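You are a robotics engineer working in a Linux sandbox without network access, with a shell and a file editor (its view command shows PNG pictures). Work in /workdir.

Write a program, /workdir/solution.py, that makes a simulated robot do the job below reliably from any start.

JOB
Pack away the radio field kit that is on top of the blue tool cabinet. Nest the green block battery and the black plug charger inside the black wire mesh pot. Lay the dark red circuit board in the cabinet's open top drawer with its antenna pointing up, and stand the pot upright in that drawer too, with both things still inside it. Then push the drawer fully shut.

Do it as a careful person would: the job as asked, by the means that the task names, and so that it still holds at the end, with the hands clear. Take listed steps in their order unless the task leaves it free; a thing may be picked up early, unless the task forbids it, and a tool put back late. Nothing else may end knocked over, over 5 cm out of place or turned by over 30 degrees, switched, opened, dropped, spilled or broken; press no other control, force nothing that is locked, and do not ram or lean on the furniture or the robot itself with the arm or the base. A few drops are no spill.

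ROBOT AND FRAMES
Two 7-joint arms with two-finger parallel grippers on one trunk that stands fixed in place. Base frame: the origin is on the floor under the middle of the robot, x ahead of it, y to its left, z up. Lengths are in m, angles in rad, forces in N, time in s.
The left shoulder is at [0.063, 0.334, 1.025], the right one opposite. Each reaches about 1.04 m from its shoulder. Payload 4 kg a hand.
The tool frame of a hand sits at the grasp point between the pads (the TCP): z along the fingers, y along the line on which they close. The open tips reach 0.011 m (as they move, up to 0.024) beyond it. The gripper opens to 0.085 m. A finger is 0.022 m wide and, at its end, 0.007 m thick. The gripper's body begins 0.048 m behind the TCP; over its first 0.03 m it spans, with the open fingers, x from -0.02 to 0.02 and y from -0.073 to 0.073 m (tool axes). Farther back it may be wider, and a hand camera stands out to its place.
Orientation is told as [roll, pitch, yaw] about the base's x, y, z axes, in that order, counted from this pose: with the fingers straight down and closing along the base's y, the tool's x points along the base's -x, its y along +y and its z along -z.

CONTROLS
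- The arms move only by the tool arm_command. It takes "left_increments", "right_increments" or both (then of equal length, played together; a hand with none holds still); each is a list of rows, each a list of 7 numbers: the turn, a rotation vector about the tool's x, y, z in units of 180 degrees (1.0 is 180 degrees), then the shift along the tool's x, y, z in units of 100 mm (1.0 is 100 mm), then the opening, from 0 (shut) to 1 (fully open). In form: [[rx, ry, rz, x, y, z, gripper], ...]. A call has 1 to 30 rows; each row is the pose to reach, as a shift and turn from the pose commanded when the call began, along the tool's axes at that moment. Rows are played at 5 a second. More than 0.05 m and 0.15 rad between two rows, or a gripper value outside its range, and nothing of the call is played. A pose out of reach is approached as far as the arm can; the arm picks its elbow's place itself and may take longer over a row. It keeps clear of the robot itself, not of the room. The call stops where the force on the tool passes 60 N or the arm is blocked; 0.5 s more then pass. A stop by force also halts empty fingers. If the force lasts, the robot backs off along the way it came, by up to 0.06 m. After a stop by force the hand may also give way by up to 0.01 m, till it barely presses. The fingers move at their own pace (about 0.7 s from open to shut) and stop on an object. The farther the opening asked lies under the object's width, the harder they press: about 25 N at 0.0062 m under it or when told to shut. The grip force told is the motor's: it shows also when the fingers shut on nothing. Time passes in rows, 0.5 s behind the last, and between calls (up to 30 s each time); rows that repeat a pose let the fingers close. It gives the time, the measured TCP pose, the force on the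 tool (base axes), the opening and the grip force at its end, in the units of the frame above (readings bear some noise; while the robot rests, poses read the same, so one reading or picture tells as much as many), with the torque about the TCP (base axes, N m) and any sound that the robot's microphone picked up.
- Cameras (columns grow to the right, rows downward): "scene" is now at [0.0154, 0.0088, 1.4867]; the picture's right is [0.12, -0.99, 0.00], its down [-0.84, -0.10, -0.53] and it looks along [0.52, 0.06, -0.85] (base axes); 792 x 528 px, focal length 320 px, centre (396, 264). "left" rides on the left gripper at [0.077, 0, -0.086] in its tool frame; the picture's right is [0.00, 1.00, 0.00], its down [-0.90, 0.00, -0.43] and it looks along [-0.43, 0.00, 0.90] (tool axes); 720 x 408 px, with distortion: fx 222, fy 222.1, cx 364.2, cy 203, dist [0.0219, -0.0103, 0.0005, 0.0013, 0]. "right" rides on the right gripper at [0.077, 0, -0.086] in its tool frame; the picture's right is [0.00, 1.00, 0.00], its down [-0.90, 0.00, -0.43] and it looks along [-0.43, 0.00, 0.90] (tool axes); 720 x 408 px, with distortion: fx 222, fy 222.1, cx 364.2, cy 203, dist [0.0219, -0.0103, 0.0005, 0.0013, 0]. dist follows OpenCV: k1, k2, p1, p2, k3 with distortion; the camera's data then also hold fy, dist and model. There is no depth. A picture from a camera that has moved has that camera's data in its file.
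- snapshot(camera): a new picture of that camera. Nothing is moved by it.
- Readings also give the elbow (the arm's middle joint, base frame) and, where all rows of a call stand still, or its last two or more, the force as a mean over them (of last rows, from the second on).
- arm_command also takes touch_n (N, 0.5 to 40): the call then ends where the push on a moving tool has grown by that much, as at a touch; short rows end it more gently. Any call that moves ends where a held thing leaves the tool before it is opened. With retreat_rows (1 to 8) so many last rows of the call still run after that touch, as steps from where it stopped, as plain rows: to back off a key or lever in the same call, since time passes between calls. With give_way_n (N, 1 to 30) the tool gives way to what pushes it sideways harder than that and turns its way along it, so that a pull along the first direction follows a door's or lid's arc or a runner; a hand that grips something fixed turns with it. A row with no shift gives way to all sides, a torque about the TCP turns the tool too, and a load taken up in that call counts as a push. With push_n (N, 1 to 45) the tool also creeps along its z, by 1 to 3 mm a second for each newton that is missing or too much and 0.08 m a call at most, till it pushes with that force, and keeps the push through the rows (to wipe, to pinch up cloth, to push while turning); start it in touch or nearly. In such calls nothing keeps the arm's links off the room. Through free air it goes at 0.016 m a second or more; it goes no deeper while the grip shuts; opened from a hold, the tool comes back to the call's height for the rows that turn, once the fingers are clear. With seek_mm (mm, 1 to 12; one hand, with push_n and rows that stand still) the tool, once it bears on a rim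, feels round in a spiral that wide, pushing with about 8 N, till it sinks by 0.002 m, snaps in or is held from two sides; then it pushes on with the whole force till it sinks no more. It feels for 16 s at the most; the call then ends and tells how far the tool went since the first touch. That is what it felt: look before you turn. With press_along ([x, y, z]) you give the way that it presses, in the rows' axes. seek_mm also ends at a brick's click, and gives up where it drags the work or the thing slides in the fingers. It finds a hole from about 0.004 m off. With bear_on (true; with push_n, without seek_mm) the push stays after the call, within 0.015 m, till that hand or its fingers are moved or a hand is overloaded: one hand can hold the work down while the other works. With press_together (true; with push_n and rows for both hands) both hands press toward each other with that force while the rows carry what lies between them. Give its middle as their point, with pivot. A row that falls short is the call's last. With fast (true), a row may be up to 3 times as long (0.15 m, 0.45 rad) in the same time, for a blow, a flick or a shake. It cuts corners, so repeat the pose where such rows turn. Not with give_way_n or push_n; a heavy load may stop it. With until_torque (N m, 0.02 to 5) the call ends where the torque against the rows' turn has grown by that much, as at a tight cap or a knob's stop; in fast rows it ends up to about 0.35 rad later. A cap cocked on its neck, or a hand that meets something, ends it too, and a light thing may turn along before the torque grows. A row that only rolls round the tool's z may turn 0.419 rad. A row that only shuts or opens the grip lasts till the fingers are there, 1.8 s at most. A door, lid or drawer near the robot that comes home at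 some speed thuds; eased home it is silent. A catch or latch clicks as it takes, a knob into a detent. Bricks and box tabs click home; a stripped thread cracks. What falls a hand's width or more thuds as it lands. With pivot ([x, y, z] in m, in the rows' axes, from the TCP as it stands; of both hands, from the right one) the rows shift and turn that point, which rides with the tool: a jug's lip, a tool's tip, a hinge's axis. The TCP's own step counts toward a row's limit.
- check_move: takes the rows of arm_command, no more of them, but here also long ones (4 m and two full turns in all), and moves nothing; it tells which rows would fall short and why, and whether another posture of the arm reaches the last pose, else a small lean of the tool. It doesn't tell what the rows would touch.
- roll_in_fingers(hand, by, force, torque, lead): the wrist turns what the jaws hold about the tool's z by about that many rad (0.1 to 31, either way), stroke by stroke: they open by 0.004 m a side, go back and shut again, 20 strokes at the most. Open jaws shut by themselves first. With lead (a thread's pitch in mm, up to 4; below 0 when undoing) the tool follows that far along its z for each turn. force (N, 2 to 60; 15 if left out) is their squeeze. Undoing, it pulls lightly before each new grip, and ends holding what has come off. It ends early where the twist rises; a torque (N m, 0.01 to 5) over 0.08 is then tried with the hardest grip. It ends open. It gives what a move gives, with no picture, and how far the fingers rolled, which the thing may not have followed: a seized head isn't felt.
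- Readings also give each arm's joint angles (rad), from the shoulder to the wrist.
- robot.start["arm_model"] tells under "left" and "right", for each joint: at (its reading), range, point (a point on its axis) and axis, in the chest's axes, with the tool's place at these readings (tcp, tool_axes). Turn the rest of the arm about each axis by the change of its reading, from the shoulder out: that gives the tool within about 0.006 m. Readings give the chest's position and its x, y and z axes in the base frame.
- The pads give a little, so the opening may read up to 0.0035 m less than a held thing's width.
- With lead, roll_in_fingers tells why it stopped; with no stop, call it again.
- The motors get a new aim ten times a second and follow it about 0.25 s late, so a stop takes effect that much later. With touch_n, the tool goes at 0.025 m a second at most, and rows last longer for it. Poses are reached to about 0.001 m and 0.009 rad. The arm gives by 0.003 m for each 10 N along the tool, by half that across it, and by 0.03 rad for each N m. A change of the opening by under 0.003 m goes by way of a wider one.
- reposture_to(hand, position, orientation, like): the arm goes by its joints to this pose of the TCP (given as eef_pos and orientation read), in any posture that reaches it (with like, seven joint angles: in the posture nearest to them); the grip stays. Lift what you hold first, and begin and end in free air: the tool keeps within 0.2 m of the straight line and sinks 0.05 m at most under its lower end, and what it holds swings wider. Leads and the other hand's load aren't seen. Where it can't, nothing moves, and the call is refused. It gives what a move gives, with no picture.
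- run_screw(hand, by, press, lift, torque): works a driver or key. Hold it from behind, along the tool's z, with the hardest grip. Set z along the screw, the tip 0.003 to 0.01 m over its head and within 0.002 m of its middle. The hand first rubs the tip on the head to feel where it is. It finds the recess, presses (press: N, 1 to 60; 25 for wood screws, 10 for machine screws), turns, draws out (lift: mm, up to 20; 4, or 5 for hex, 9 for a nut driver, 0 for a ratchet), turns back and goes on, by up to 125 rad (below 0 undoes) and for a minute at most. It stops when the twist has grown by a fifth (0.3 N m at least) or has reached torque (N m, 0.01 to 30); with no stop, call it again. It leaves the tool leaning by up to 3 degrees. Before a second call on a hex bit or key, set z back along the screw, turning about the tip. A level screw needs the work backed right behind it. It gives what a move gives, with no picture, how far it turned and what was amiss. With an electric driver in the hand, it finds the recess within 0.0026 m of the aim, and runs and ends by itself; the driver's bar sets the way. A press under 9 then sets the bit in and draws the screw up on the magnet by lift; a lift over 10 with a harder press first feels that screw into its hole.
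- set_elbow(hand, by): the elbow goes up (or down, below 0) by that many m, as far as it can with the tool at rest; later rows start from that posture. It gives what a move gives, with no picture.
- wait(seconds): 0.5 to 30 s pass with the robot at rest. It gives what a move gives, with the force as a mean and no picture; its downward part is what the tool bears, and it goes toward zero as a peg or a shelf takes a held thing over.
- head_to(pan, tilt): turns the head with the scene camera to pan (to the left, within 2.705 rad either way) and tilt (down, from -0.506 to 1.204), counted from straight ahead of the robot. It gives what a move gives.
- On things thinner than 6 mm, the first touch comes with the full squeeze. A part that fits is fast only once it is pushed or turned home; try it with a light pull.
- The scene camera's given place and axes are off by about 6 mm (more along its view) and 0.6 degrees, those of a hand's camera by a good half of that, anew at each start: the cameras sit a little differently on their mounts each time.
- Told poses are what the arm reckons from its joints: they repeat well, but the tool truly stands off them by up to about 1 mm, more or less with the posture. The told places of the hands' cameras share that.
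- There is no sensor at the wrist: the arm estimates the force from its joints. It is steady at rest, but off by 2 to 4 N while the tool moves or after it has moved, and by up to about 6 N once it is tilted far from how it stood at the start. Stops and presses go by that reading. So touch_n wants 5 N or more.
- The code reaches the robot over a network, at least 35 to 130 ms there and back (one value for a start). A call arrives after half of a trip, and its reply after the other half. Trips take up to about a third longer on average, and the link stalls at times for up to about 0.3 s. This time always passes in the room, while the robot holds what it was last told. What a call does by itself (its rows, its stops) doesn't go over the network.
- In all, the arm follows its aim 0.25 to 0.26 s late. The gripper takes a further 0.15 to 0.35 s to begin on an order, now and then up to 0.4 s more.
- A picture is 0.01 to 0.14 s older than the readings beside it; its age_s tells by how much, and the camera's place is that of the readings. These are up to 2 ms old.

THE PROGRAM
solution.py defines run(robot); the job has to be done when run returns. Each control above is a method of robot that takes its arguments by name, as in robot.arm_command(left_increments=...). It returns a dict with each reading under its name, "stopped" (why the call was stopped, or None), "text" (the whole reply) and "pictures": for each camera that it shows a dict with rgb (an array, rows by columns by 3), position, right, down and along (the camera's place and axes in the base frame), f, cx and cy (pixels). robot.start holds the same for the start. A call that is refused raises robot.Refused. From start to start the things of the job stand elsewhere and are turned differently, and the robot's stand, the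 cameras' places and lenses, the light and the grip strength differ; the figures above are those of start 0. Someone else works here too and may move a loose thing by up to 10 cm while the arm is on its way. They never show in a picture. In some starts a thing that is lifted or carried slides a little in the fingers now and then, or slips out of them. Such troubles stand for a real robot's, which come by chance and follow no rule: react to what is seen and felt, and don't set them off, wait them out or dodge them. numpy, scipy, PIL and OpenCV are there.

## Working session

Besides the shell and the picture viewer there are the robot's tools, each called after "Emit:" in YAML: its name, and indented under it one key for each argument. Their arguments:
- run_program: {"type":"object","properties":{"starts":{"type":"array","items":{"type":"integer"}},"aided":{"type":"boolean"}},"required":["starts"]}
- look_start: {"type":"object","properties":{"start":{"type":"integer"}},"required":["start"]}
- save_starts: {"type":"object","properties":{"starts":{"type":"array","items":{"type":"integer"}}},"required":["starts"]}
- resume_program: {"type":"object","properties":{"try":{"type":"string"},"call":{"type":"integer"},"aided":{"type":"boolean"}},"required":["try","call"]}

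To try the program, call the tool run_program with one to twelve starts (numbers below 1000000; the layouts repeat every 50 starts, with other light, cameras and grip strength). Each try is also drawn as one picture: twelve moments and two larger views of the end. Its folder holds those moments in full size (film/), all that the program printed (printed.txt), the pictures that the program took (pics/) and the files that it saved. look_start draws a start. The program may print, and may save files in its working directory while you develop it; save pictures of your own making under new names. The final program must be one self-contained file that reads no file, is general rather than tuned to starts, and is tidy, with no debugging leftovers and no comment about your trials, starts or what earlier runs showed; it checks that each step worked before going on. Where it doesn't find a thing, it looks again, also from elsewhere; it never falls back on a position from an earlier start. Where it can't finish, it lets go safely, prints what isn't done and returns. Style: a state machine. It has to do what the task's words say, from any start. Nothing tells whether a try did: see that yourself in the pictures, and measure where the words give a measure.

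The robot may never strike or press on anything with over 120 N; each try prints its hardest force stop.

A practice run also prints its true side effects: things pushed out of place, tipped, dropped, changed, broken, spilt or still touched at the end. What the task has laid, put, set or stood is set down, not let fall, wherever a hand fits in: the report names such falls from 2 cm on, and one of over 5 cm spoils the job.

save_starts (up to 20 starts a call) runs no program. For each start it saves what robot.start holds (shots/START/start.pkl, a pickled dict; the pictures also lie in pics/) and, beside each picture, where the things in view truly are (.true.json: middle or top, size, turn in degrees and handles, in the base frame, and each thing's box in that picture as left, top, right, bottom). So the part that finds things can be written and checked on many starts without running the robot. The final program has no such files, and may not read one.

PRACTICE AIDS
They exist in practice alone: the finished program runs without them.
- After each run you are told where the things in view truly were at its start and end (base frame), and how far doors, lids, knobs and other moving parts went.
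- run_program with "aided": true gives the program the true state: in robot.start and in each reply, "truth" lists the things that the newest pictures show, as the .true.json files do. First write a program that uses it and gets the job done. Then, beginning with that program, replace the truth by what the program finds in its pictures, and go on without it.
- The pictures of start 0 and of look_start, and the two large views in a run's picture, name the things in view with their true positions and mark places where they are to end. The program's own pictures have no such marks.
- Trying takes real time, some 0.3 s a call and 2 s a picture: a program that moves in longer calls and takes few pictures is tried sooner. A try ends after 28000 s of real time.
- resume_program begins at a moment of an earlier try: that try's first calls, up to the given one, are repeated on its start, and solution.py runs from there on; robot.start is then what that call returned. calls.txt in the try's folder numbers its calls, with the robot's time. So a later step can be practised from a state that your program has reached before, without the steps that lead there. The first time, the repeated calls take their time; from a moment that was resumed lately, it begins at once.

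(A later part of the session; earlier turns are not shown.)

```bash
cd /workdir && ls && ls src dev && wc -l src/* && cat src/10_model.py
```

```text
__pycache__
dev
mont.py
pics
runs
shots
solution.py
src
start0
tab.py
tab2.py
v
dev:
aided_eyes.py
aided_tail.py
ba.py
base.py
build_aided.sh
cal.pkl
cal0.npy
cam.py
data.py
drw.py
e1.py
e2.py
e3.py
e4.py
e5.py
e6.py
hand.py
hand2.py
hand3.py
lip.py
mont.py
res.npy
t1.py
t2.py
t3.py
t4.py
t5.py
truthroom.py
v1.py
v10.py
v11.py
v12.py
v13.py
v14.py
v2.py
v3.py
v4.py
v5.py
v6.py
v7.py
v8.py
v9.py
vis.py

src:
10_model.py
20_plan.py
30_vision.py
40_arm.py
50_job.py
  310 src/10_model.py
  414 src/20_plan.py
  404 src/30_vision.py
  100 src/40_arm.py
  265 src/50_job.py
 1493 total
"""Pack the radio field kit into the top drawer of the blue tool cabinet.

A state machine (class Job) looks at the cabinet, nests the battery and the charger in the
pot, lays the board in the drawer, stands the pot beside it and pushes the drawer shut.
Everything is located in the cameras' pictures; only the sizes of the robot, the furniture
and the things are built in. Poses are 4 x 4 matrices in the base frame, in m and rad.
"""
from collections import Counter
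from dataclasses import dataclass, field, replace
from enum import Enum, auto
from itertools import product

import cv2
import numpy as np
from scipy.optimize import least_squares, minimize
from scipy.spatial.transform import Rotation

# ---------------------------------------------------------------------------- geometry

X, Y, Z = np.eye(3)
DEG = np.pi / 180


def shift(offset):
    """The translation(s) by offset."""
    offset = np.asarray(offset, float)
    pose = np.tile(np.eye(4), offset.shape[:-1] + (1, 1))
    pose[..., :3, 3] = offset
    return pose


def turn(axis, angle=1.0):
    """The rotation(s) by angle about axis."""
    vector = np.asarray(angle, float)[..., None] * axis
    pose = shift(np.zeros_like(vector))
    matrices = Rotation.from_rotvec(vector.reshape(-1, 3)).as_matrix()
    pose[..., :3, :3] = matrices.reshape(vector.shape[:-1] + (3, 3))
    return pose


def inverse(pose):
    return np.linalg.inv(pose)


def place(pose):
    return pose[..., :3, 3]


def axes_of(pose):
    """The pose(s) moved to the origin."""
    return shift(-place(pose)) @ pose


def carry(pose, points):
    """The points (n x 3) as seen from outside the pose(s)."""
    return points @ np.swapaxes(pose[..., :3, :3], -1, -2) + pose[..., None, :3, 3]


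def rotation_vector(pose):
    return Rotation.from_matrix(pose[..., :3, :3]).as_rotvec()


def length(vector):
    return np.linalg.norm(vector, axis=-1)


def difference(first, second):
    """How far apart two poses are, and by how much they are turned against each other."""
    return length(place(first) - place(second)), length(rotation_vector(inverse(first) @ second))


def levelled(pose):
    """The pose's axes, turned the shortest way until one of them is upright."""
    steepest = pose[:3, np.abs(pose[2, :3]).argmax()]
    up = steepest * np.sign(steepest[2])
    return turn(unit(np.cross(up, Z)), np.arccos(min(up[2], 1))) @ axes_of(pose)


def unit(vector):
    return vector / np.maximum(length(vector), 1e-9)[..., None]


def grid(*ranges):
    """All combinations of the values, as one array for each range."""
    return [values.ravel() for values in np.meshgrid(*ranges, indexing="ij")]


def ring(radius, height, count):
    angle = np.linspace(0, 2 * np.pi, count, endpoint=False)
    return np.stack([radius * np.cos(angle), radius * np.sin(angle), 0 * angle + height], -1)


def wrap(angle):
    return (angle + np.pi) % (2 * np.pi) - np.pi


@dataclass
class Box:
    low: tuple
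    high: tuple

    @property
    def middle(self):
        return (np.array(self.low) + self.high) / 2

    @property
    def half(self):
        return (np.array(self.high) - self.low) / 2

    def points(self):
        return np.array(list(product(*zip(self.low, self.high))))

    def edge_points(self, spacing=0.02):
        steps = [np.linspace(a, b, int((b - a) / spacing) + 2) for a, b in zip(self.low, self.high)]
        points = np.stack(grid(*steps), -1)
        return points[np.isclose(np.abs(points - self.middle), self.half).sum(1) >= 2]

    def distance(self, points):
        over = np.abs(points - self.middle) - self.half
        return length(np.maximum(over, 0)) + np.minimum(over.max(-1), 0)


@dataclass
class Tube:
    """An upright cylinder about the z axis; solid if inner is 0."""
    inner: float
    outer: float
    low: float
    high: float

    def points(self):
        return np.vstack([ring(self.outer, z, 16) for z in (self.low, self.high)])

    def edge_points(self, spacing=0.05):
        heights = np.linspace(self.low, self.high, int((self.high - self.low) / spacing) + 2)
        return np.vstack([ring(self.outer, z, 12) for z in heights])

    def distance(self, points):
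        radius = length(points[..., :2])
        across = np.maximum(radius - self.outer, self.inner - radius if self.inner else -1)
        along = np.maximum(points[..., 2] - self.high, self.low - points[..., 2])
        outside = np.hypot(np.maximum(across, 0), np.maximum(along, 0))
        return outside + np.minimum(np.maximum(across, along), 0)


@dataclass
class Body:
    """A rigid set of boxes and tubes at a pose."""
    parts: list
    pose: np.ndarray = field(default_factory=lambda: np.eye(4))

    def distance(self, points):
        own = (points - place(self.pose)) @ self.pose[:3, :3]
        return np.min([part.distance(own) for part in self.parts], axis=0)


def clearance(bodies, poses, balls):
    """For each pose, the least gap between the balls (x, y, z, radius) on it and the bodies."""
    centres = carry(poses, balls[:, :3])
    return np.min([(body.distance(centres) - balls[:, 3]).min(-1) for body in bodies], axis=0)


# ---------------------------------------------------------------------------- the things

BATTERY, CHARGER, BOARD, POT, BEAKER = "battery", "charger", "circuit board", "pot", "beaker"
POT_INNER, POT_OUTER, POT_HEIGHT, POT_FLOOR = 0.036, 0.040, 0.098, 0.004
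BEAKER_RADIUS, BEAKER_HEIGHT = 0.037, 0.096  # with its spout
CLOTH_THICKNESS = 0.004

SHAPES = {
    BATTERY: [Box((-0.013, -0.009, -0.024), (0.013, 0.009, 0.021)),
              Box((-0.010, -0.004, 0.021), (0.010, 0.004, 0.024))],
    CHARGER: [Box((-0.031, -0.018, -0.012), (0.012, 0.018, 0.012)),
              Box((0.012, -0.0115, -0.002), (0.031, 0.0115, 0.002))],
    BOARD: [Box((-0.0305, -0.058, -0.008), (0.0305, 0.058, -0.0005)),  # the board itself
            Box((0.0125, 0.037, -0.001), (0.031, 0.059, 0.014)),       # its network jack
            Box((-0.0305, -0.058, -0.001), (-0.008, 0.058, 0.007)),    # its buttons
            Box((-0.007, -0.048, -0.001), (0.058, -0.016, 0.013)),     # the radio module
            Box((0.032, -0.044, 0.013), (0.041, -0.035, 0.062))],      # the antenna
    POT: [Tube(POT_INNER, POT_OUTER, -POT_HEIGHT / 2, POT_HEIGHT / 2),
          Tube(0, POT_OUTER, -POT_HEIGHT / 2, POT_FLOOR - POT_HEIGHT / 2)],
}
SOLIDS = {**SHAPES, POT: [Tube(0, POT_OUTER, -POT_HEIGHT / 2, POT_HEIGHT / 2)],
          BEAKER: [Tube(0, BEAKER_RADIUS, -BEAKER_HEIGHT / 2, BEAKER_HEIGHT / 2)]}


def outline(name):
    """Points that span the thing, in its own frame."""
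    return np.vstack([part.points() for part in SHAPES[name]])


def lowest(name, pose):
    return carry(pose, outline(name))[..., 2].min(-1)


def resting(name, pose, level):
    """The pose(s), raised or lowered so that the thing stands on that level."""
    return shift((level - lowest(name, pose))[..., None] * Z) @ pose


# ---------------------------------------------------------------------------- the cabinet
# Its frame lies on the floor under the middle of its top, with x toward its back.

TOP, LIP_TOP, DRAWER_FLOOR, DRAWER_TOP, HANDLE_HEIGHT = 0.85, 0.8605, 0.706, 0.821, 0.803
MAT_HALF, TOP_HALF = np.array([0.222, 0.322]), np.array([0.230, 0.330])
DRAWER_HALF, PANEL_HALF, PANEL_THICKNESS, HANDLE_DEPTH = 0.29, 0.305, 0.016, 0.033
SIDE_WALL, BACK_WALL = -0.49, 0.24
GAP = 0.004  # the least room that any planned move leaves


def furniture(drawer_out):
    """The cabinet, its drawer and what adjoins it; fingertips may come close to the floors."""
    (x, y), (mat_x, mat_y) = TOP_HALF, MAT_HALF
    panel = -x - drawer_out
    parts = [Box((-x, -y, DRAWER_TOP), (x, y, TOP - GAP)),
             Box((panel, -y, 0), (x, y, DRAWER_FLOOR - GAP)),
             Box((panel, -PANEL_HALF, 0), (panel + PANEL_THICKNESS, PANEL_HALF, DRAWER_TOP)),
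             Box((panel - HANDLE_DEPTH, -PANEL_HALF, 0.79), (panel, PANEL_HALF, DRAWER_TOP - GAP)),
             Box((-2, -2, 0), (1, SIDE_WALL + 0.02, 3)),
             Box((BACK_WALL, -2, 0), (1, 2, 3)),
             Box((-2, y + 0.03, 0), (1, 2, 0.90))]
    for sign in (-1, 1):
        xs, ys = sorted([sign * mat_x, sign * x]), sorted([sign * mat_y, sign * y])
        sides = sorted([sign * DRAWER_HALF, sign * y])
        parts += [Box((xs[0], -y, DRAWER_TOP), (xs[1], y, LIP_TOP)),
                  Box((-x, ys[0], DRAWER_TOP), (x, ys[1], LIP_TOP)),
                  Box((panel, sides[0], 0), (x, sides[1], DRAWER_TOP))]
    return parts


# ---------------------------------------------------------------------------- the robot

SIDES = ("left", "right")
MIRROR = {"left": np.eye(4), "right": np.diag([1.0, -1.0, 1.0, 1.0])}
SHOULDER = np.array([0.06, 0.33, 1.025])
UPPER_ARM, FOREARM, HAND = 0.4208, 0.3143, 0.3097
FULL_OPENING = 0.085
FINGERS_DOWN = np.diag([-1.0, 1.0, -1.0, 1.0])
HAND_CAMERA = shift([0.077, 0, -0.086]) @ turn(Y, -25.5 * DEG) @ turn(Z, 90 * DEG)
TRUNK = Body([Box((-0.2, -0.46, 0), (0.16, 0.46, 0.92)), Box((-0.2, -0.09, 0), (0.10, 0.09, 1.7))])


def posture(side, pose):
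    """The joint angles that reach the pose(s) with the elbow up, and how far the wrist is out."""
    pose = MIRROR[side] @ pose @ MIRROR[side]
    wrist = place(pose) - HAND * pose[..., :3, 2] - SHOULDER
    reach = length(wrist)
    span = np.clip(reach, 0.15, UPPER_ARM + FOREARM - 1e-4)
    heading = np.arctan2(wrist[..., 1], wrist[..., 0])
    bend = np.arccos((span ** 2 - UPPER_ARM ** 2 - FOREARM ** 2) / (2 * UPPER_ARM * FOREARM))
    lean = (np.arccos(wrist[..., 2] / reach)
            - np.arccos((span ** 2 + UPPER_ARM ** 2 - FOREARM ** 2) / (2 * span * UPPER_ARM)))
    hand = turn(Y, -lean - bend) @ turn(Z, -heading) @ pose
    joints = [-heading, lean, 0 * lean, bend, np.arctan2(hand[..., 1, 2], hand[..., 0, 2]),
              np.arccos(np.clip(hand[..., 2, 2], -1, 1)), np.arctan2(-hand[..., 2, 1], hand[..., 2, 0])]
    return np.stack(joints, -1), reach


def tool_pose(side, joints):
    """The pose(s) of the tool at these joint angles."""
    q = np.moveaxis(joints, -1, 0)
    pose = (shift(SHOULDER) @ turn(Z, -q[0]) @ turn(Y, q[1]) @ turn(Z, q[2]) @ shift(UPPER_ARM * Z)
            @ turn(Y, q[3]) @ turn(Z, q[4]) @ shift(FOREARM * Z)
            @ turn(Y, q[5]) @ turn(Z, q[6] + np.pi) @ shift(HAND * Z))
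    return MIRROR[side] @ pose @ MIRROR[side]


def elbow_place(side, pose):
    """Where the elbow is when it is held up."""
    heading, lean = posture(side, pose)[0][:2]
    return place(MIRROR[side] @ shift(SHOULDER) @ turn(Z, -heading) @ turn(Y, lean) @ shift(UPPER_ARM * Z))


def strain(side, pose):
    """0 for pose(s) that the arm takes with ease, rising toward its limits, infinite beyond."""
    joints, reach = posture(side, pose)
    q = np.abs(np.moveaxis(joints, -1, 0))
    used = np.stack([(reach - 0.69) / 0.041, (q[0] - 1.3) / 0.6, (q[3] - 2.15) / 0.27, (q[4] - 1.3) / 0.7,
                     (q[5] - 1.8) / 0.19, (0.6 - q[5]) / 0.35, (q[6] - 2.3) / 0.55])
    return np.where(used.max(0) > 1, np.inf, (np.maximum(used, 0) ** 2).sum(0))


def fingertip(opening):
    """How far the fingertips reach beyond the TCP."""
    return np.sqrt(0.0575 ** 2 - (opening / 2 - 0.0057) ** 2) - 0.0332


PAD_BALLS = 16  # so many of the hand's balls, the first ones, make up the fingers' ends


def hand_balls(opening):
    """Balls (x, y, z, radius) that cover the hand and the wrist, in the tool frame."""
    tip, half = fingertip(opening), opening / 2
    finger = [(0.004, 0.004, 0.004), (0.004, 0.013, 0.004), (0.0045, 0.022, 0.0045), (0.006, 0.031, 0.005),
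              (0.010, 0.043, 0.007), (0.022, 0.051, 0.009)]
    balls = [(x, sign * (half + out), tip - back, radius)
             for out, back, radius in finger for sign in (-1, 1) for x in (-0.007, 0.007)]
    for sign in (-1, 1):
        balls += [(0, sign * (half + 0.007), tip - 0.060, 0.019), (0, sign * (0.5 * half + 0.036), tip - 0.072, 0.016),
                  (0, sign * (0.15 * half + 0.049), tip - 0.092, 0.016)]
    balls += [(0, 0, -0.072, 0.026), (0, 0, -0.10, 0.042), (0, 0, -0.135, 0.047), (0, 0, -0.17, 0.048),
              (0, 0, -0.21, 0.048), (0, 0, -0.26, 0.05), (0, 0, -HAND, 0.06),
              (0.055, 0, -0.12, 0.02), (0.056, 0, -0.148, 0.023)]
    for sign in (-1, 1):
        balls += [(0.083, sign * 0.008, -0.099, 0.027), (0.056, sign * 0.03, -0.148, 0.024),
                  (-0.046, sign * 0.008, -0.101, 0.017), (-0.046, sign * 0.008, -0.12, 0.017)]
    return np.array(balls)


HAND_BALLS = len(hand_balls(0))
```

```bash
cd /workdir && cat src/20_plan.py
```

```text
# ---------------------------------------------------------------------------- planning

TRAVEL_GAP = 0.02   # room kept on the way from one place to another
LOAD_GAP = 0.03     # the same for a hand with a load, which may slide in the fingers
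APPROACH = 0.06     # the straight last stretch toward a grasp
LET_GO = 0.005      # the fingers open by this much more than a thing's width to release it
SHALLOW = 0.012     # a grip no deeper than this keeps to the middle of the thing
PUSH_START = 0.025  # the fingertips begin so far before the drawer's handle
FAIR_GRASP, FAIR_ENDING = 8.0, 10.0  # costs beyond which a first move is worth its trouble
RIM_WIDTH = POT_OUTER - POT_INNER
# The part that is taken, the thing's axis along which the fingers close, their depth and a cost.
GRIPS = {BATTERY: [(0, 1, 0.022, 0), (0, 0, 0.022, 0), (0, 1, 0.014, 3), (0, 0, 0.014, 3)],
         CHARGER: [(0, 1, 0.020, 0), (0, 2, 0.020, 0), (0, 1, 0.0093, 9)],
         BOARD: [(0, 0, 0.0055, 0), (1, 1, 0.010, 2)]}
# A slanted grasp lets a small thing hang deep into the pot and pass its rim with room to spare.
BEST_SLANT = {BATTERY: 40 * DEG, CHARGER: 45 * DEG, BOARD: 0, POT: 0}


@dataclass
class Room:
    """What is known of the workplace."""
    cabinet: np.ndarray = None
    drawer_out: float = 0.0
    things: dict = field(default_factory=dict)   # the poses of those that are not in the pot
    nested: set = field(default_factory=set)
    beakers: list = field(default_factory=list)  # their poses
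    cloth: Body = None
    hands: dict = field(default_factory=dict)

    def obstacles(self, side, without=(), lidded=False):
        """All that this hand has to keep clear of; lidded counts the pot as solid."""
        bodies = [Body(furniture(self.drawer_out), self.cabinet), TRUNK]
        bodies += [Body(SOLIDS[BEAKER], pose) for pose in self.beakers]
        bodies += [Body([Box((-0.06, -0.07, -HAND - 0.05), (0.10, 0.07, 0.02))], pose)
                   for other, pose in self.hands.items() if other != side]
        bodies += [Body((SOLIDS if lidded else SHAPES)[name], pose)
                   for name, pose in self.things.items() if name not in without]
        return bodies + ([self.cloth] if self.cloth else [])

    def level_under(self, places):
        """The height of the mat or of the open drawer's floor under the place(s), elsewhere 0."""
        x, y, _ = np.moveaxis((places - place(self.cabinet)) @ self.cabinet[:3, :3], -1, 0)
        on_mat = (np.abs(x) < MAT_HALF[0]) & (np.abs(y) < MAT_HALF[1])
        in_drawer = (x < -TOP_HALF[0]) & (x > PANEL_THICKNESS - TOP_HALF[0] - self.drawer_out) & (np.abs(y) < DRAWER_HALF)
        return on_mat * TOP + in_drawer * DRAWER_FLOOR

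    def on_cloth(self, point):
        return self.cloth is not None and self.cloth.distance(point * (1, 1, 0) + 0.5 * Z) < -0.01

    def in_drawer(self, name):
        return name in self.things and abs(lowest(name, self.things[name]) - DRAWER_FLOOR) < 0.01


@dataclass
class Grasp:
    name: str
    side: str
    pose: np.ndarray      # the tool when the fingers shut
    hold: np.ndarray      # the thing in the tool frame once they have
    width: float
    opening: float        # the fingers on the way in
    cost: float

    @property
    def ready(self):
        return self.pose @ shift(-APPROACH * Z)

    def balls(self, opening=None):
        """The hand with the thing in it."""
        load = carry(self.hold, np.vstack([part.edge_points() for part in SHAPES[self.name]]))
        return np.vstack([hand_balls(opening or self.width), np.c_[load, np.zeros(len(load))]])


def line(start, end, step=0.008, angle=0.06):
    """Poses from start to end, evenly spaced, both included."""
    offset, vector = place(end) - place(start), rotation_vector(inverse(start) @ end)
    count = int(max(length(offset) / step, length(vector) / angle)) + 2
    share = np.linspace(0, 1, count)
    return shift(share[:, None] * offset) @ start @ turn(vector, share)


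def passable(side, poses, balls, bodies, gap):
    """Whether the arm can follow the poses without a flip, keeping the gap."""
    if not np.isfinite(strain(side, poses[difference(poses[0], poses)[0] > 0.015])).all():
        return False
    if np.abs(np.diff(posture(side, poses)[0], axis=0)).max(initial=0) > 0.6:
        return False
    return clearance(bodies, poses, balls).min() >= gap


def sweeps(side, start, end, upright):
    """Ways across from start to end, before any obstacle is considered."""
    offset = place(end) - place(start)
    if upright:
        yaw = rotation_vector(end @ inverse(start))[2]
        for angle in (yaw, yaw - 2 * np.pi * np.sign(yaw)):
            share = np.linspace(0, 1, int(length(offset) / 0.015 + abs(angle) / 0.12) + 2)
            early, late = np.minimum(2 * share, 1), np.maximum(2 * share - 1, 0)
            for moved, turned in ((share, share), (early, late), (late, early)):
                yield shift(place(start) + moved[:, None] * offset) @ turn(Z, turned * angle) @ axes_of(start)
        return
    first, last = posture(side, start)[0], posture(side, end)[0]
    share = np.linspace(0, 1, int(max(length(offset) / 0.015, np.abs(last - first).max() / 0.08)) + 2)[:, None]
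    poses = tool_pose(side, first + share * (last - first))
    yield shift(place(start) + share * offset) @ axes_of(poses)
    yield poses


def leads(side, pose, balls, bodies, gap):
    """Short, clear ways out from the pose: up, then back along the fingers."""
    ways = []
    for up, back in ((0, 0), (0, 0.035), (0, 0.08), (0.025, 0.035), (0.025, 0.08), (0, 0.13), (0.05, 0.08)):
        corner = shift(up * Z) @ pose
        ways.append(np.concatenate([line(pose, corner), line(corner, corner @ shift(-back * Z))]))
    return [way for way in ways if passable(side, way, balls, bodies, gap)]


def raised(poses, balls, bodies, gap):
    """The way through the poses, lifted wherever that is needed to keep the gap."""
    lifts = np.arange(0, 0.25, 0.01)
    blocked = clearance(bodies, shift(lifts[:, None, None] * Z) @ poses, balls) < gap
    need = np.pad((blocked * (lifts[:, None] + 0.01)).max(0), 1, mode="edge")
    poses = shift(np.max([need[:-2], need[1:-1], need[2:]], axis=0)[:, None] * Z) @ poses
    return np.concatenate([line(a, b, 0.02, 0.12)[:-1] for a, b in zip(poses, poses[1:])] + [poses[-1:]])


def route(side, start, end, balls, bodies, loaded=False, upright=False):
    """Legs (lists of poses) from start to end that pass over everything, or None.

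    An empty hand keeps high. A load is kept as low as its way allows, so that it has not far to fall if it slips.
    """
    gap = min(GAP, clearance(bodies, np.array([start, end]), balls).min()) - 0.001
    distance, angle = difference(start, end)
    if distance < 0.03 and angle < 0.4 and passable(side, line(start, end), balls, bodies, gap):
        return [start[None], line(start, end), end[None]]
    exits, entries = leads(side, start, balls, bodies, gap), leads(side, end, balls, bodies, gap)[:3]
    for height, room in [(LOAD_GAP, LOAD_GAP) if loaded else (POT_HEIGHT + 0.01, TRAVEL_GAP), (0.015, 0.012)]:
        for into, out in product(entries, exits):
            for poses in sweeps(side, out[-1], into[-1], upright):
                lift = TOP + height - (carry(poses, balls[:, :3])[..., 2] - balls[:, 3]).min(-1)
                poses = shift((lift if loaded else np.maximum(lift, 0))[:, None] * Z) @ poses
                if np.isfinite(strain(side, poses)).all():
                    across = raised(poses, balls, bodies, room)
                    legs = [np.concatenate([out, line(out[-1], across[0])]), across,
                            np.concatenate([line(across[-1], into[-1]), into[::-1]])]
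                    if passable(side, np.concatenate(legs), balls, bodies, gap):
                        return legs
    return None


def grip_lines(name, pose):
    """Yields where the fingers can take the thing.

    Each is a point on its top, the closing direction, the width, how far the pads may go
    along it and below it, and a cost.
    """
    if name == POT:
        for out, (depth, cost) in product(ring(1, 0, 18), [(0.026, 0), (0.017, 3)]):
            rim = place(pose) + (POT_OUTER - RIM_WIDTH / 2) * out + POT_HEIGHT / 2 * Z
            yield rim, out, RIM_WIDTH, -0.008, depth, cost
        return
    axes = pose[:3, :3].T
    for index, axis, depth, cost in GRIPS[name]:
        part = SHAPES[name][index]
        if abs(axes[axis, 2]) < 0.5:
            top = carry(pose, part.middle[None])[0] + np.abs(axes[:, 2]) @ part.half * Z
            closing = unit(axes[axis] * (1, 1, 0))
            spare = max(np.abs(axes @ np.cross(closing, Z)) @ part.half - 0.012, 0)
            if name == BOARD and index == 0:
                top += 0.004 * axes[1]
            yield top, closing, 2 * part.half[axis], spare * (name != BOARD and depth > SHALLOW), depth, cost


def grasp_choices(name, pose):
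    """Tool poses round the thing, the same as if square to it, the widths and the costs."""
    small = name in (BATTERY, CHARGER)
    leans = np.arange(-21, 22, 7) * DEG if small else [0.0]
    skews = np.arange(-40, 41, 10) * DEG if small else [0.0]
    flip, slant, lean, skew = grid([0, np.pi], np.arange(-67.5, 68, 7.5) * DEG, leans, skews)
    choices = []
    for top, closing, width, spare, depth, extra in grip_lines(name, pose):
        best = BEST_SLANT[name] if depth > SHALLOW else 0
        cost = ((np.abs(slant) - best) / (25 * DEG)) ** 2 + (lean / (5 * DEG)) ** 2 + (skew / (7 * DEG)) ** 2
        heading = turn(Z, np.arctan2(closing[1], closing[0]) - np.pi / 2)
        upright = turn(Y, -slant) @ turn(Z, flip) @ FINGERS_DOWN
        square, actual = heading @ upright, heading @ turn(Z, skew) @ turn(X, lean) @ upright
        corner = 0.008 * np.cos(slant) + 0.011 * np.abs(np.sin(slant))
        deepest = np.maximum(top[2] - depth, lowest(name, pose) + 0.0015 + (width / 2 + 0.015) * np.abs(np.sin(lean)))
        point = top - np.outer(np.clip(slant / (45 * DEG), -1, 1) * spare, heading[:3, 0])
        point[:, 2] = deepest + corner
        pad = shift((0.008 - fingertip(width)) * Z)
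        choices.append((shift(point) @ actual @ pad, shift(point) @ square @ pad, 0 * cost + width, cost + extra))
    return [np.concatenate(column) for column in zip(*choices)]


def hidden(room, side, target, tools):
    """Whether something else stands between the hand's camera and the target, for each tool pose."""
    points = target + np.linspace(0.25, 1, 8)[:, None, None] * (place(tools @ HAND_CAMERA) - target)
    bodies = [body for body in room.obstacles(side, lidded=True) if length(place(body.pose) - target) > 0.001]
    return np.min([body.distance(points).min(0) for body in bodies], axis=0) < 0.015


def grasps(room, name, sides=SIDES, like=None):
    """The reachable, unobstructed grasps of a thing, best first; like is a pose to keep near."""
    pose, found = room.things[name], []
    tools, squares, widths, plain = grasp_choices(name, pose)
    unlike = 0 * plain if like is None else 8 * difference(like, tools)[1] + 100 * difference(like, tools)[0]
    for side, width in product(sides, np.unique(widths)):
        cost = plain + unlike + strain(side, tools) + strain(side, tools @ shift(-APPROACH * Z))
        order = np.array([i for i in np.argsort(cost) if np.isfinite(cost[i]) and widths[i] == width], int)
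        if not len(order):
            continue
        shut = clearance(room.obstacles(side, without=[name]), tools[order], hand_balls(width))
        order, shut = order[shut >= GAP][:150], shut[shut >= GAP][:150]
        if not len(order):
            continue
        cost[order] += 2 * hidden(room, side, place(pose), tools[order] @ shift(-APPROACH * Z))
        way_in = tools[order] @ shift(-np.linspace(0, APPROACH, 5)[:, None, None] * Z)
        for extra, narrowness in ((0.024, 0), (0.016, 0.4), (0.010, 1.5)):
            opening = min(width + extra, FULL_OPENING)
            gap = np.minimum(clearance(room.obstacles(side), way_in, hand_balls(opening)).min(0), shut)
            total = cost[order] + narrowness + (np.maximum(0.008 - gap, 0) / 0.004) ** 2
            found += [(total[k], Grasp(name, side, tools[i], inverse(squares[i]) @ pose, width, opening,
                                       total[k] - unlike[i])) for k, i in enumerate(order) if gap[k] >= GAP]
    return [grasp for _, grasp in sorted(found, key=lambda entry: entry[0])]


def nestings(room, grasp):
    """Ways into the pot for the held thing, best first: the tool's pose over the rim and at the release."""
    pot = place(room.things[POT])
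    rim = pot[2] + POT_HEIGHT / 2
    floor = rim - POT_HEIGHT + POT_FLOOR
    outward = unit((pot - MIRROR[grasp.side][:3, :3] @ SHOULDER) * (1, 1, 0))
    yaw, slant = grid(np.arange(0, 360, 15) * DEG, np.arange(0, 46, 5) * DEG)
    tools = turn(np.cross(outward, Z), slant) @ turn(Z, yaw) @ FINGERS_DOWN
    hand = hand_balls(grasp.width + LET_GO)
    load, fingers = carry(tools @ grasp.hold, outline(grasp.name)), carry(tools, hand[:, :3])

    # Centre what goes in, then lower it until the knuckles are at the rim or the thing at the bottom.
    entering = np.concatenate([load, fingers[:, :PAD_BALLS]], axis=1)[..., :2]
    padding = np.r_[np.zeros(load.shape[1]), hand[:PAD_BALLS, 3]]
    centre = entering.mean(1)
    for step in range(2, 80):
        farthest = (length(entering - centre[:, None]) + padding).argmax(1)
        centre += (entering[np.arange(len(tools)), farthest] - centre) / step
    spare = POT_INNER - (length(entering - centre[:, None]) + padding).max(1)
    inside = np.maximum(POT_INNER - length(fingers[..., :2] - centre[:, None]), 0)
    reach = hand[:, 3] + 0.002
    over_rim = np.where(inside < reach, np.sqrt(np.maximum(reach ** 2 - inside ** 2, 0)) - fingers[..., 2], -1)
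    height = np.maximum(rim + over_rim.max(1), floor + 0.001 - load[..., 2].min(1))
    release = shift(np.c_[pot[:2] - centre, height]) @ tools
    bottom = np.minimum(load[..., 2].min(1), (fingers[..., 2] - hand[:, 3]).min(1))
    above = shift(np.c_[pot[:2] - centre, rim + LOAD_GAP - bottom]) @ tools

    held = release @ grasp.hold
    fall = place(held)[:, 2] - floor
    cost = (fall / 0.02 + (np.maximum(0.008 - spare, 0) / 0.003) ** 2 + (slant / (30 * DEG)) ** 2
            + strain(grasp.side, release) + strain(grasp.side, above))
    if grasp.name == BATTERY:  # on its side it leaves the most room for the charger
        cost += 7 * np.maximum(np.abs(held[:, 2, 2]) - np.cos(60 * DEG), 0)
    others = room.obstacles(grasp.side, without=[grasp.name, POT])
    cost[(clearance(others, release, hand) < GAP) | (spare < -0.002)] = np.inf
    return [(cost[i], above[i], release[i]) for i in np.argsort(cost) if np.isfinite(cost[i])]


def settings(room, grasp, spots, level, cost_of):
    """Ways to stand the held thing on one of the spots, best first: the tool's pose above and down."""
    index, yaw = grid(np.arange(len(spots)), np.arange(0, 360, 15) * DEG)
    things = resting(grasp.name, shift(spots[index]) @ turn(Z, yaw) @ levelled(grasp.pose @ grasp.hold), level)
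    down = things @ inverse(grasp.hold)
    lift = TOP + LOAD_GAP + 0.005 - level
    above = shift(lift * Z) @ down
    cost = cost_of(things) + strain(grasp.side, down) + strain(grasp.side, above)
    cost += 0.15 * np.abs(posture(grasp.side, down)[0][:, 6] - posture(grasp.side, grasp.pose)[0][6])
    keep = np.argsort(cost)[:min(np.isfinite(cost).sum(), 500)]
    if not len(keep):
        return []
    down, above, cost = down[keep], above[keep], cost[keep]
    # Measured well above the floor, the gap tells how much room there is beside the hand and its load.
    way_down = shift(np.linspace(0.02, lift, 5)[:, None, None] * Z) @ down
    bodies, balls = room.obstacles(grasp.side, without=[grasp.name]), grasp.balls(grasp.width + 2 * LET_GO)
    gap = np.minimum(clearance(bodies, way_down, balls).min(0), clearance(bodies, down, balls[PAD_BALLS:HAND_BALLS]))
    cost = np.where(gap < 2 * GAP, np.inf, cost + (np.maximum(0.022 - gap, 0) / 0.006) ** 2)
    return [(cost[i], above[i], down[i]) for i in np.argsort(cost) if np.isfinite(cost[i])]


def crowding(poses, spots, distance):
    return sum(np.maximum(distance - length(place(poses)[:, :2] - spot[:2]), 0) / 0.03 for spot in spots)


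def drawer_places(room, grasp):
    """Ways to set the held thing into the open part of the drawer, away from what is there."""
    middle = -TOP_HALF[0] - (room.drawer_out - PANEL_THICKNESS) / 2
    x, y = grid(middle + np.linspace(-0.03, 0.03, 5), np.linspace(-0.21, 0.21, 13))
    others = [place(pose) for name, pose in room.things.items() if name != grasp.name and room.in_drawer(name)]

    def cost_of(things):
        sideways = place(inverse(room.cabinet) @ things)[:, 1]
        leaves_room = np.maximum(sideways + 0.13, 0) / 0.05 if grasp.name == BOARD else 0
        way = length(place(things @ inverse(grasp.hold)) - place(grasp.pose))
        return crowding(things, others, 0.2) + leaves_room + 3 * way

    return settings(room, grasp, carry(room.cabinet, np.c_[x, y, 0 * x]), DRAWER_FLOOR, cost_of)


def top_places(room, grasp):
    """Ways to set the held thing on a free, handy spot at the front of the cabinet's top."""
    x, y = grid(np.linspace(-0.165, -0.125, 3), np.linspace(-0.26, 0.26, 27))
    others = [place(pose) for name, pose in room.things.items() if name != grasp.name]

    def cost_of(things):
        points = carry(things, outline(grasp.name))
        margin = 0.012 if grasp.name == POT else 0.025
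        inside = (np.abs(carry(inverse(room.cabinet), points)[..., :2]) < MAT_HALF - margin).all((1, 2))
        if room.cloth:
            inside &= room.cloth.distance(points * (1, 1, 0) + TOP * Z).min(-1) > 0.003
        far = np.min([length((place(things) - MIRROR[side][:3, :3] @ SHOULDER)[:, :2]) for side in SIDES], axis=0)
        cost = crowding(things, others, 0.18) + crowding(things, map(place, room.beakers), 0.13) + np.maximum(far - 0.66, 0) / 0.05
        way, angle = difference(grasp.pose, things @ inverse(grasp.hold))
        return np.where(inside, cost + 4 * way + 0.5 * angle, np.inf)

    return settings(room, grasp, carry(room.cabinet, np.c_[x, y, 0 * x]), TOP, cost_of)


@dataclass
class Plan:
    """How a thing is taken, and brought to its goal: nestings, drawer_places or top_places."""
    grasp: Grasp
    goal: object
    cost: float           # of the way it ends
    legs: list            # from the grasp to the pose above the goal
    above: np.ndarray
    down: np.ndarray


def delivery(room, grasp, goal, like=None):
    """The best plan for a thing held so, or None; like is a pose above the goal to keep near."""
    choices = goal(room, grasp)
    if like is not None:
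        choices.sort(key=lambda choice: choice[0] + 4 * difference(like, choice[1])[1]
                     + 40 * difference(like, choice[1])[0])
    bodies = room.obstacles(grasp.side, without=[grasp.name], lidded=True)
    for cost, above, down in choices[:3] + choices[3:60:8]:
        legs = route(grasp.side, grasp.pose, above, grasp.balls(), bodies, loaded=True, upright=goal is not nestings)
        if legs:
            return Plan(grasp, goal, cost, legs, above, down)
    return None


def best_plan(room, name, goal):
    """The best of the plans that begin with clearly different grasps, or None."""
    tried, plans = [], []
    for grasp in grasps(room, name):
        if len(tried) == 10 or (len(tried) >= 4 and plans):
            break
        if all(other.side != grasp.side or difference(other.pose, grasp.pose)[1] > 20 * DEG for other in tried):
            tried.append(grasp)
            plans += filter(None, [delivery(room, grasp, goal)])
    return min(plans, key=lambda plan: plan.grasp.cost + plan.cost, default=None)


def next_plan(room, name, may_move):
    """How to get on with a thing: straight to its goal or, where that is awkward, after a move on the top."""
    goal = drawer_places if name in (BOARD, POT) else nestings

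    def awkwardness(plan):
        return max(plan.grasp.cost - FAIR_GRASP, 0) + max(plan.cost - FAIR_ENDING, 0) if plan else np.inf

    direct = best_plan(room, name, goal)
    if not awkwardness(direct):
        return direct
    aside = best_plan(room, POT, top_places) if goal is nestings and may_move(POT) else None
    if aside:
        moved = replace(room, things={**room.things, POT: aside.down @ aside.grasp.hold})
        if awkwardness(best_plan(moved, name, goal)) < awkwardness(direct) - 3:
            return aside
    if may_move(name) and (not direct or direct.grasp.cost > FAIR_GRASP):
        return best_plan(room, name, top_places) or direct
    return direct


def viewpoints(room, side, target, distance, roll):
    """Tool poses, best first, whose camera looks steeply at the target from about that far, with the wrist near that roll."""
    outward = unit((target - MIRROR[side][:3, :3] @ SHOULDER) * (1, 1, 0))
    yaw, slant, farther = grid(np.arange(0, 360, 10) * DEG, np.arange(-15, 56, 5) * DEG, [0, 0.03, 0.06])
    cameras = turn(np.cross(outward, Z), slant) @ turn(Z, yaw) @ FINGERS_DOWN
    tools = shift(target) @ cameras @ shift(-(distance + farther)[:, None] * Z) @ inverse(HAND_CAMERA)
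    cost = (strain(side, tools) + (slant / (12 * DEG)) ** 2 + 2 * np.abs(posture(side, tools)[0][:, 6] - roll)
            + farther / 0.03 + 6 * hidden(room, side, target, tools))
    cost[clearance(room.obstacles(side), tools, hand_balls(FULL_OPENING)) < TRAVEL_GAP] = np.inf
    return [(cost[i], tools[i]) for i in np.argsort(cost) if np.isfinite(cost[i])]


def pushes(room):
    """Ways to shut the drawer with the fingertips, best first: the hand, its pose before and with the drawer home."""
    y, flip, first, last = grid(np.linspace(-0.2, 0.2, 9), [0, np.pi], *[np.arange(-20, 51, 10) * DEG] * 2)

    def touching(slant, out):
        tools = turn(Y, -slant) @ turn(Z, flip) @ FINGERS_DOWN
        corners = carry(tools, np.array([[x, 0, fingertip(0)] for x in (-0.011, 0.011)]))
        face = np.c_[0 * y - TOP_HALF[0] - HANDLE_DEPTH - out, y, 0 * y + HANDLE_HEIGHT]
        return room.cabinet @ shift(face - corners[np.arange(len(y)), corners[..., 0].argmax(1)]) @ tools

    before, home = touching(first, room.drawer_out + PUSH_START), touching(last, 0)
    found = []
    for side in SIDES:
        cost = (strain(side, home) + strain(side, before) + (y / 0.1) ** 2
                + ((last - 30 * DEG) / (20 * DEG)) ** 2 + np.abs(last - first) / (10 * DEG))
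        gap = np.minimum(clearance(room.obstacles(side), before, hand_balls(0)),
                         clearance(replace(room, drawer_out=-0.01).obstacles(side), home, hand_balls(0)))
        found += [(cost[i], side, before[i], home[i]) for i in np.flatnonzero(np.isfinite(cost) & (gap > 2 * GAP))]
    return [entry[1:] for entry in sorted(found, key=lambda entry: entry[0])]
```

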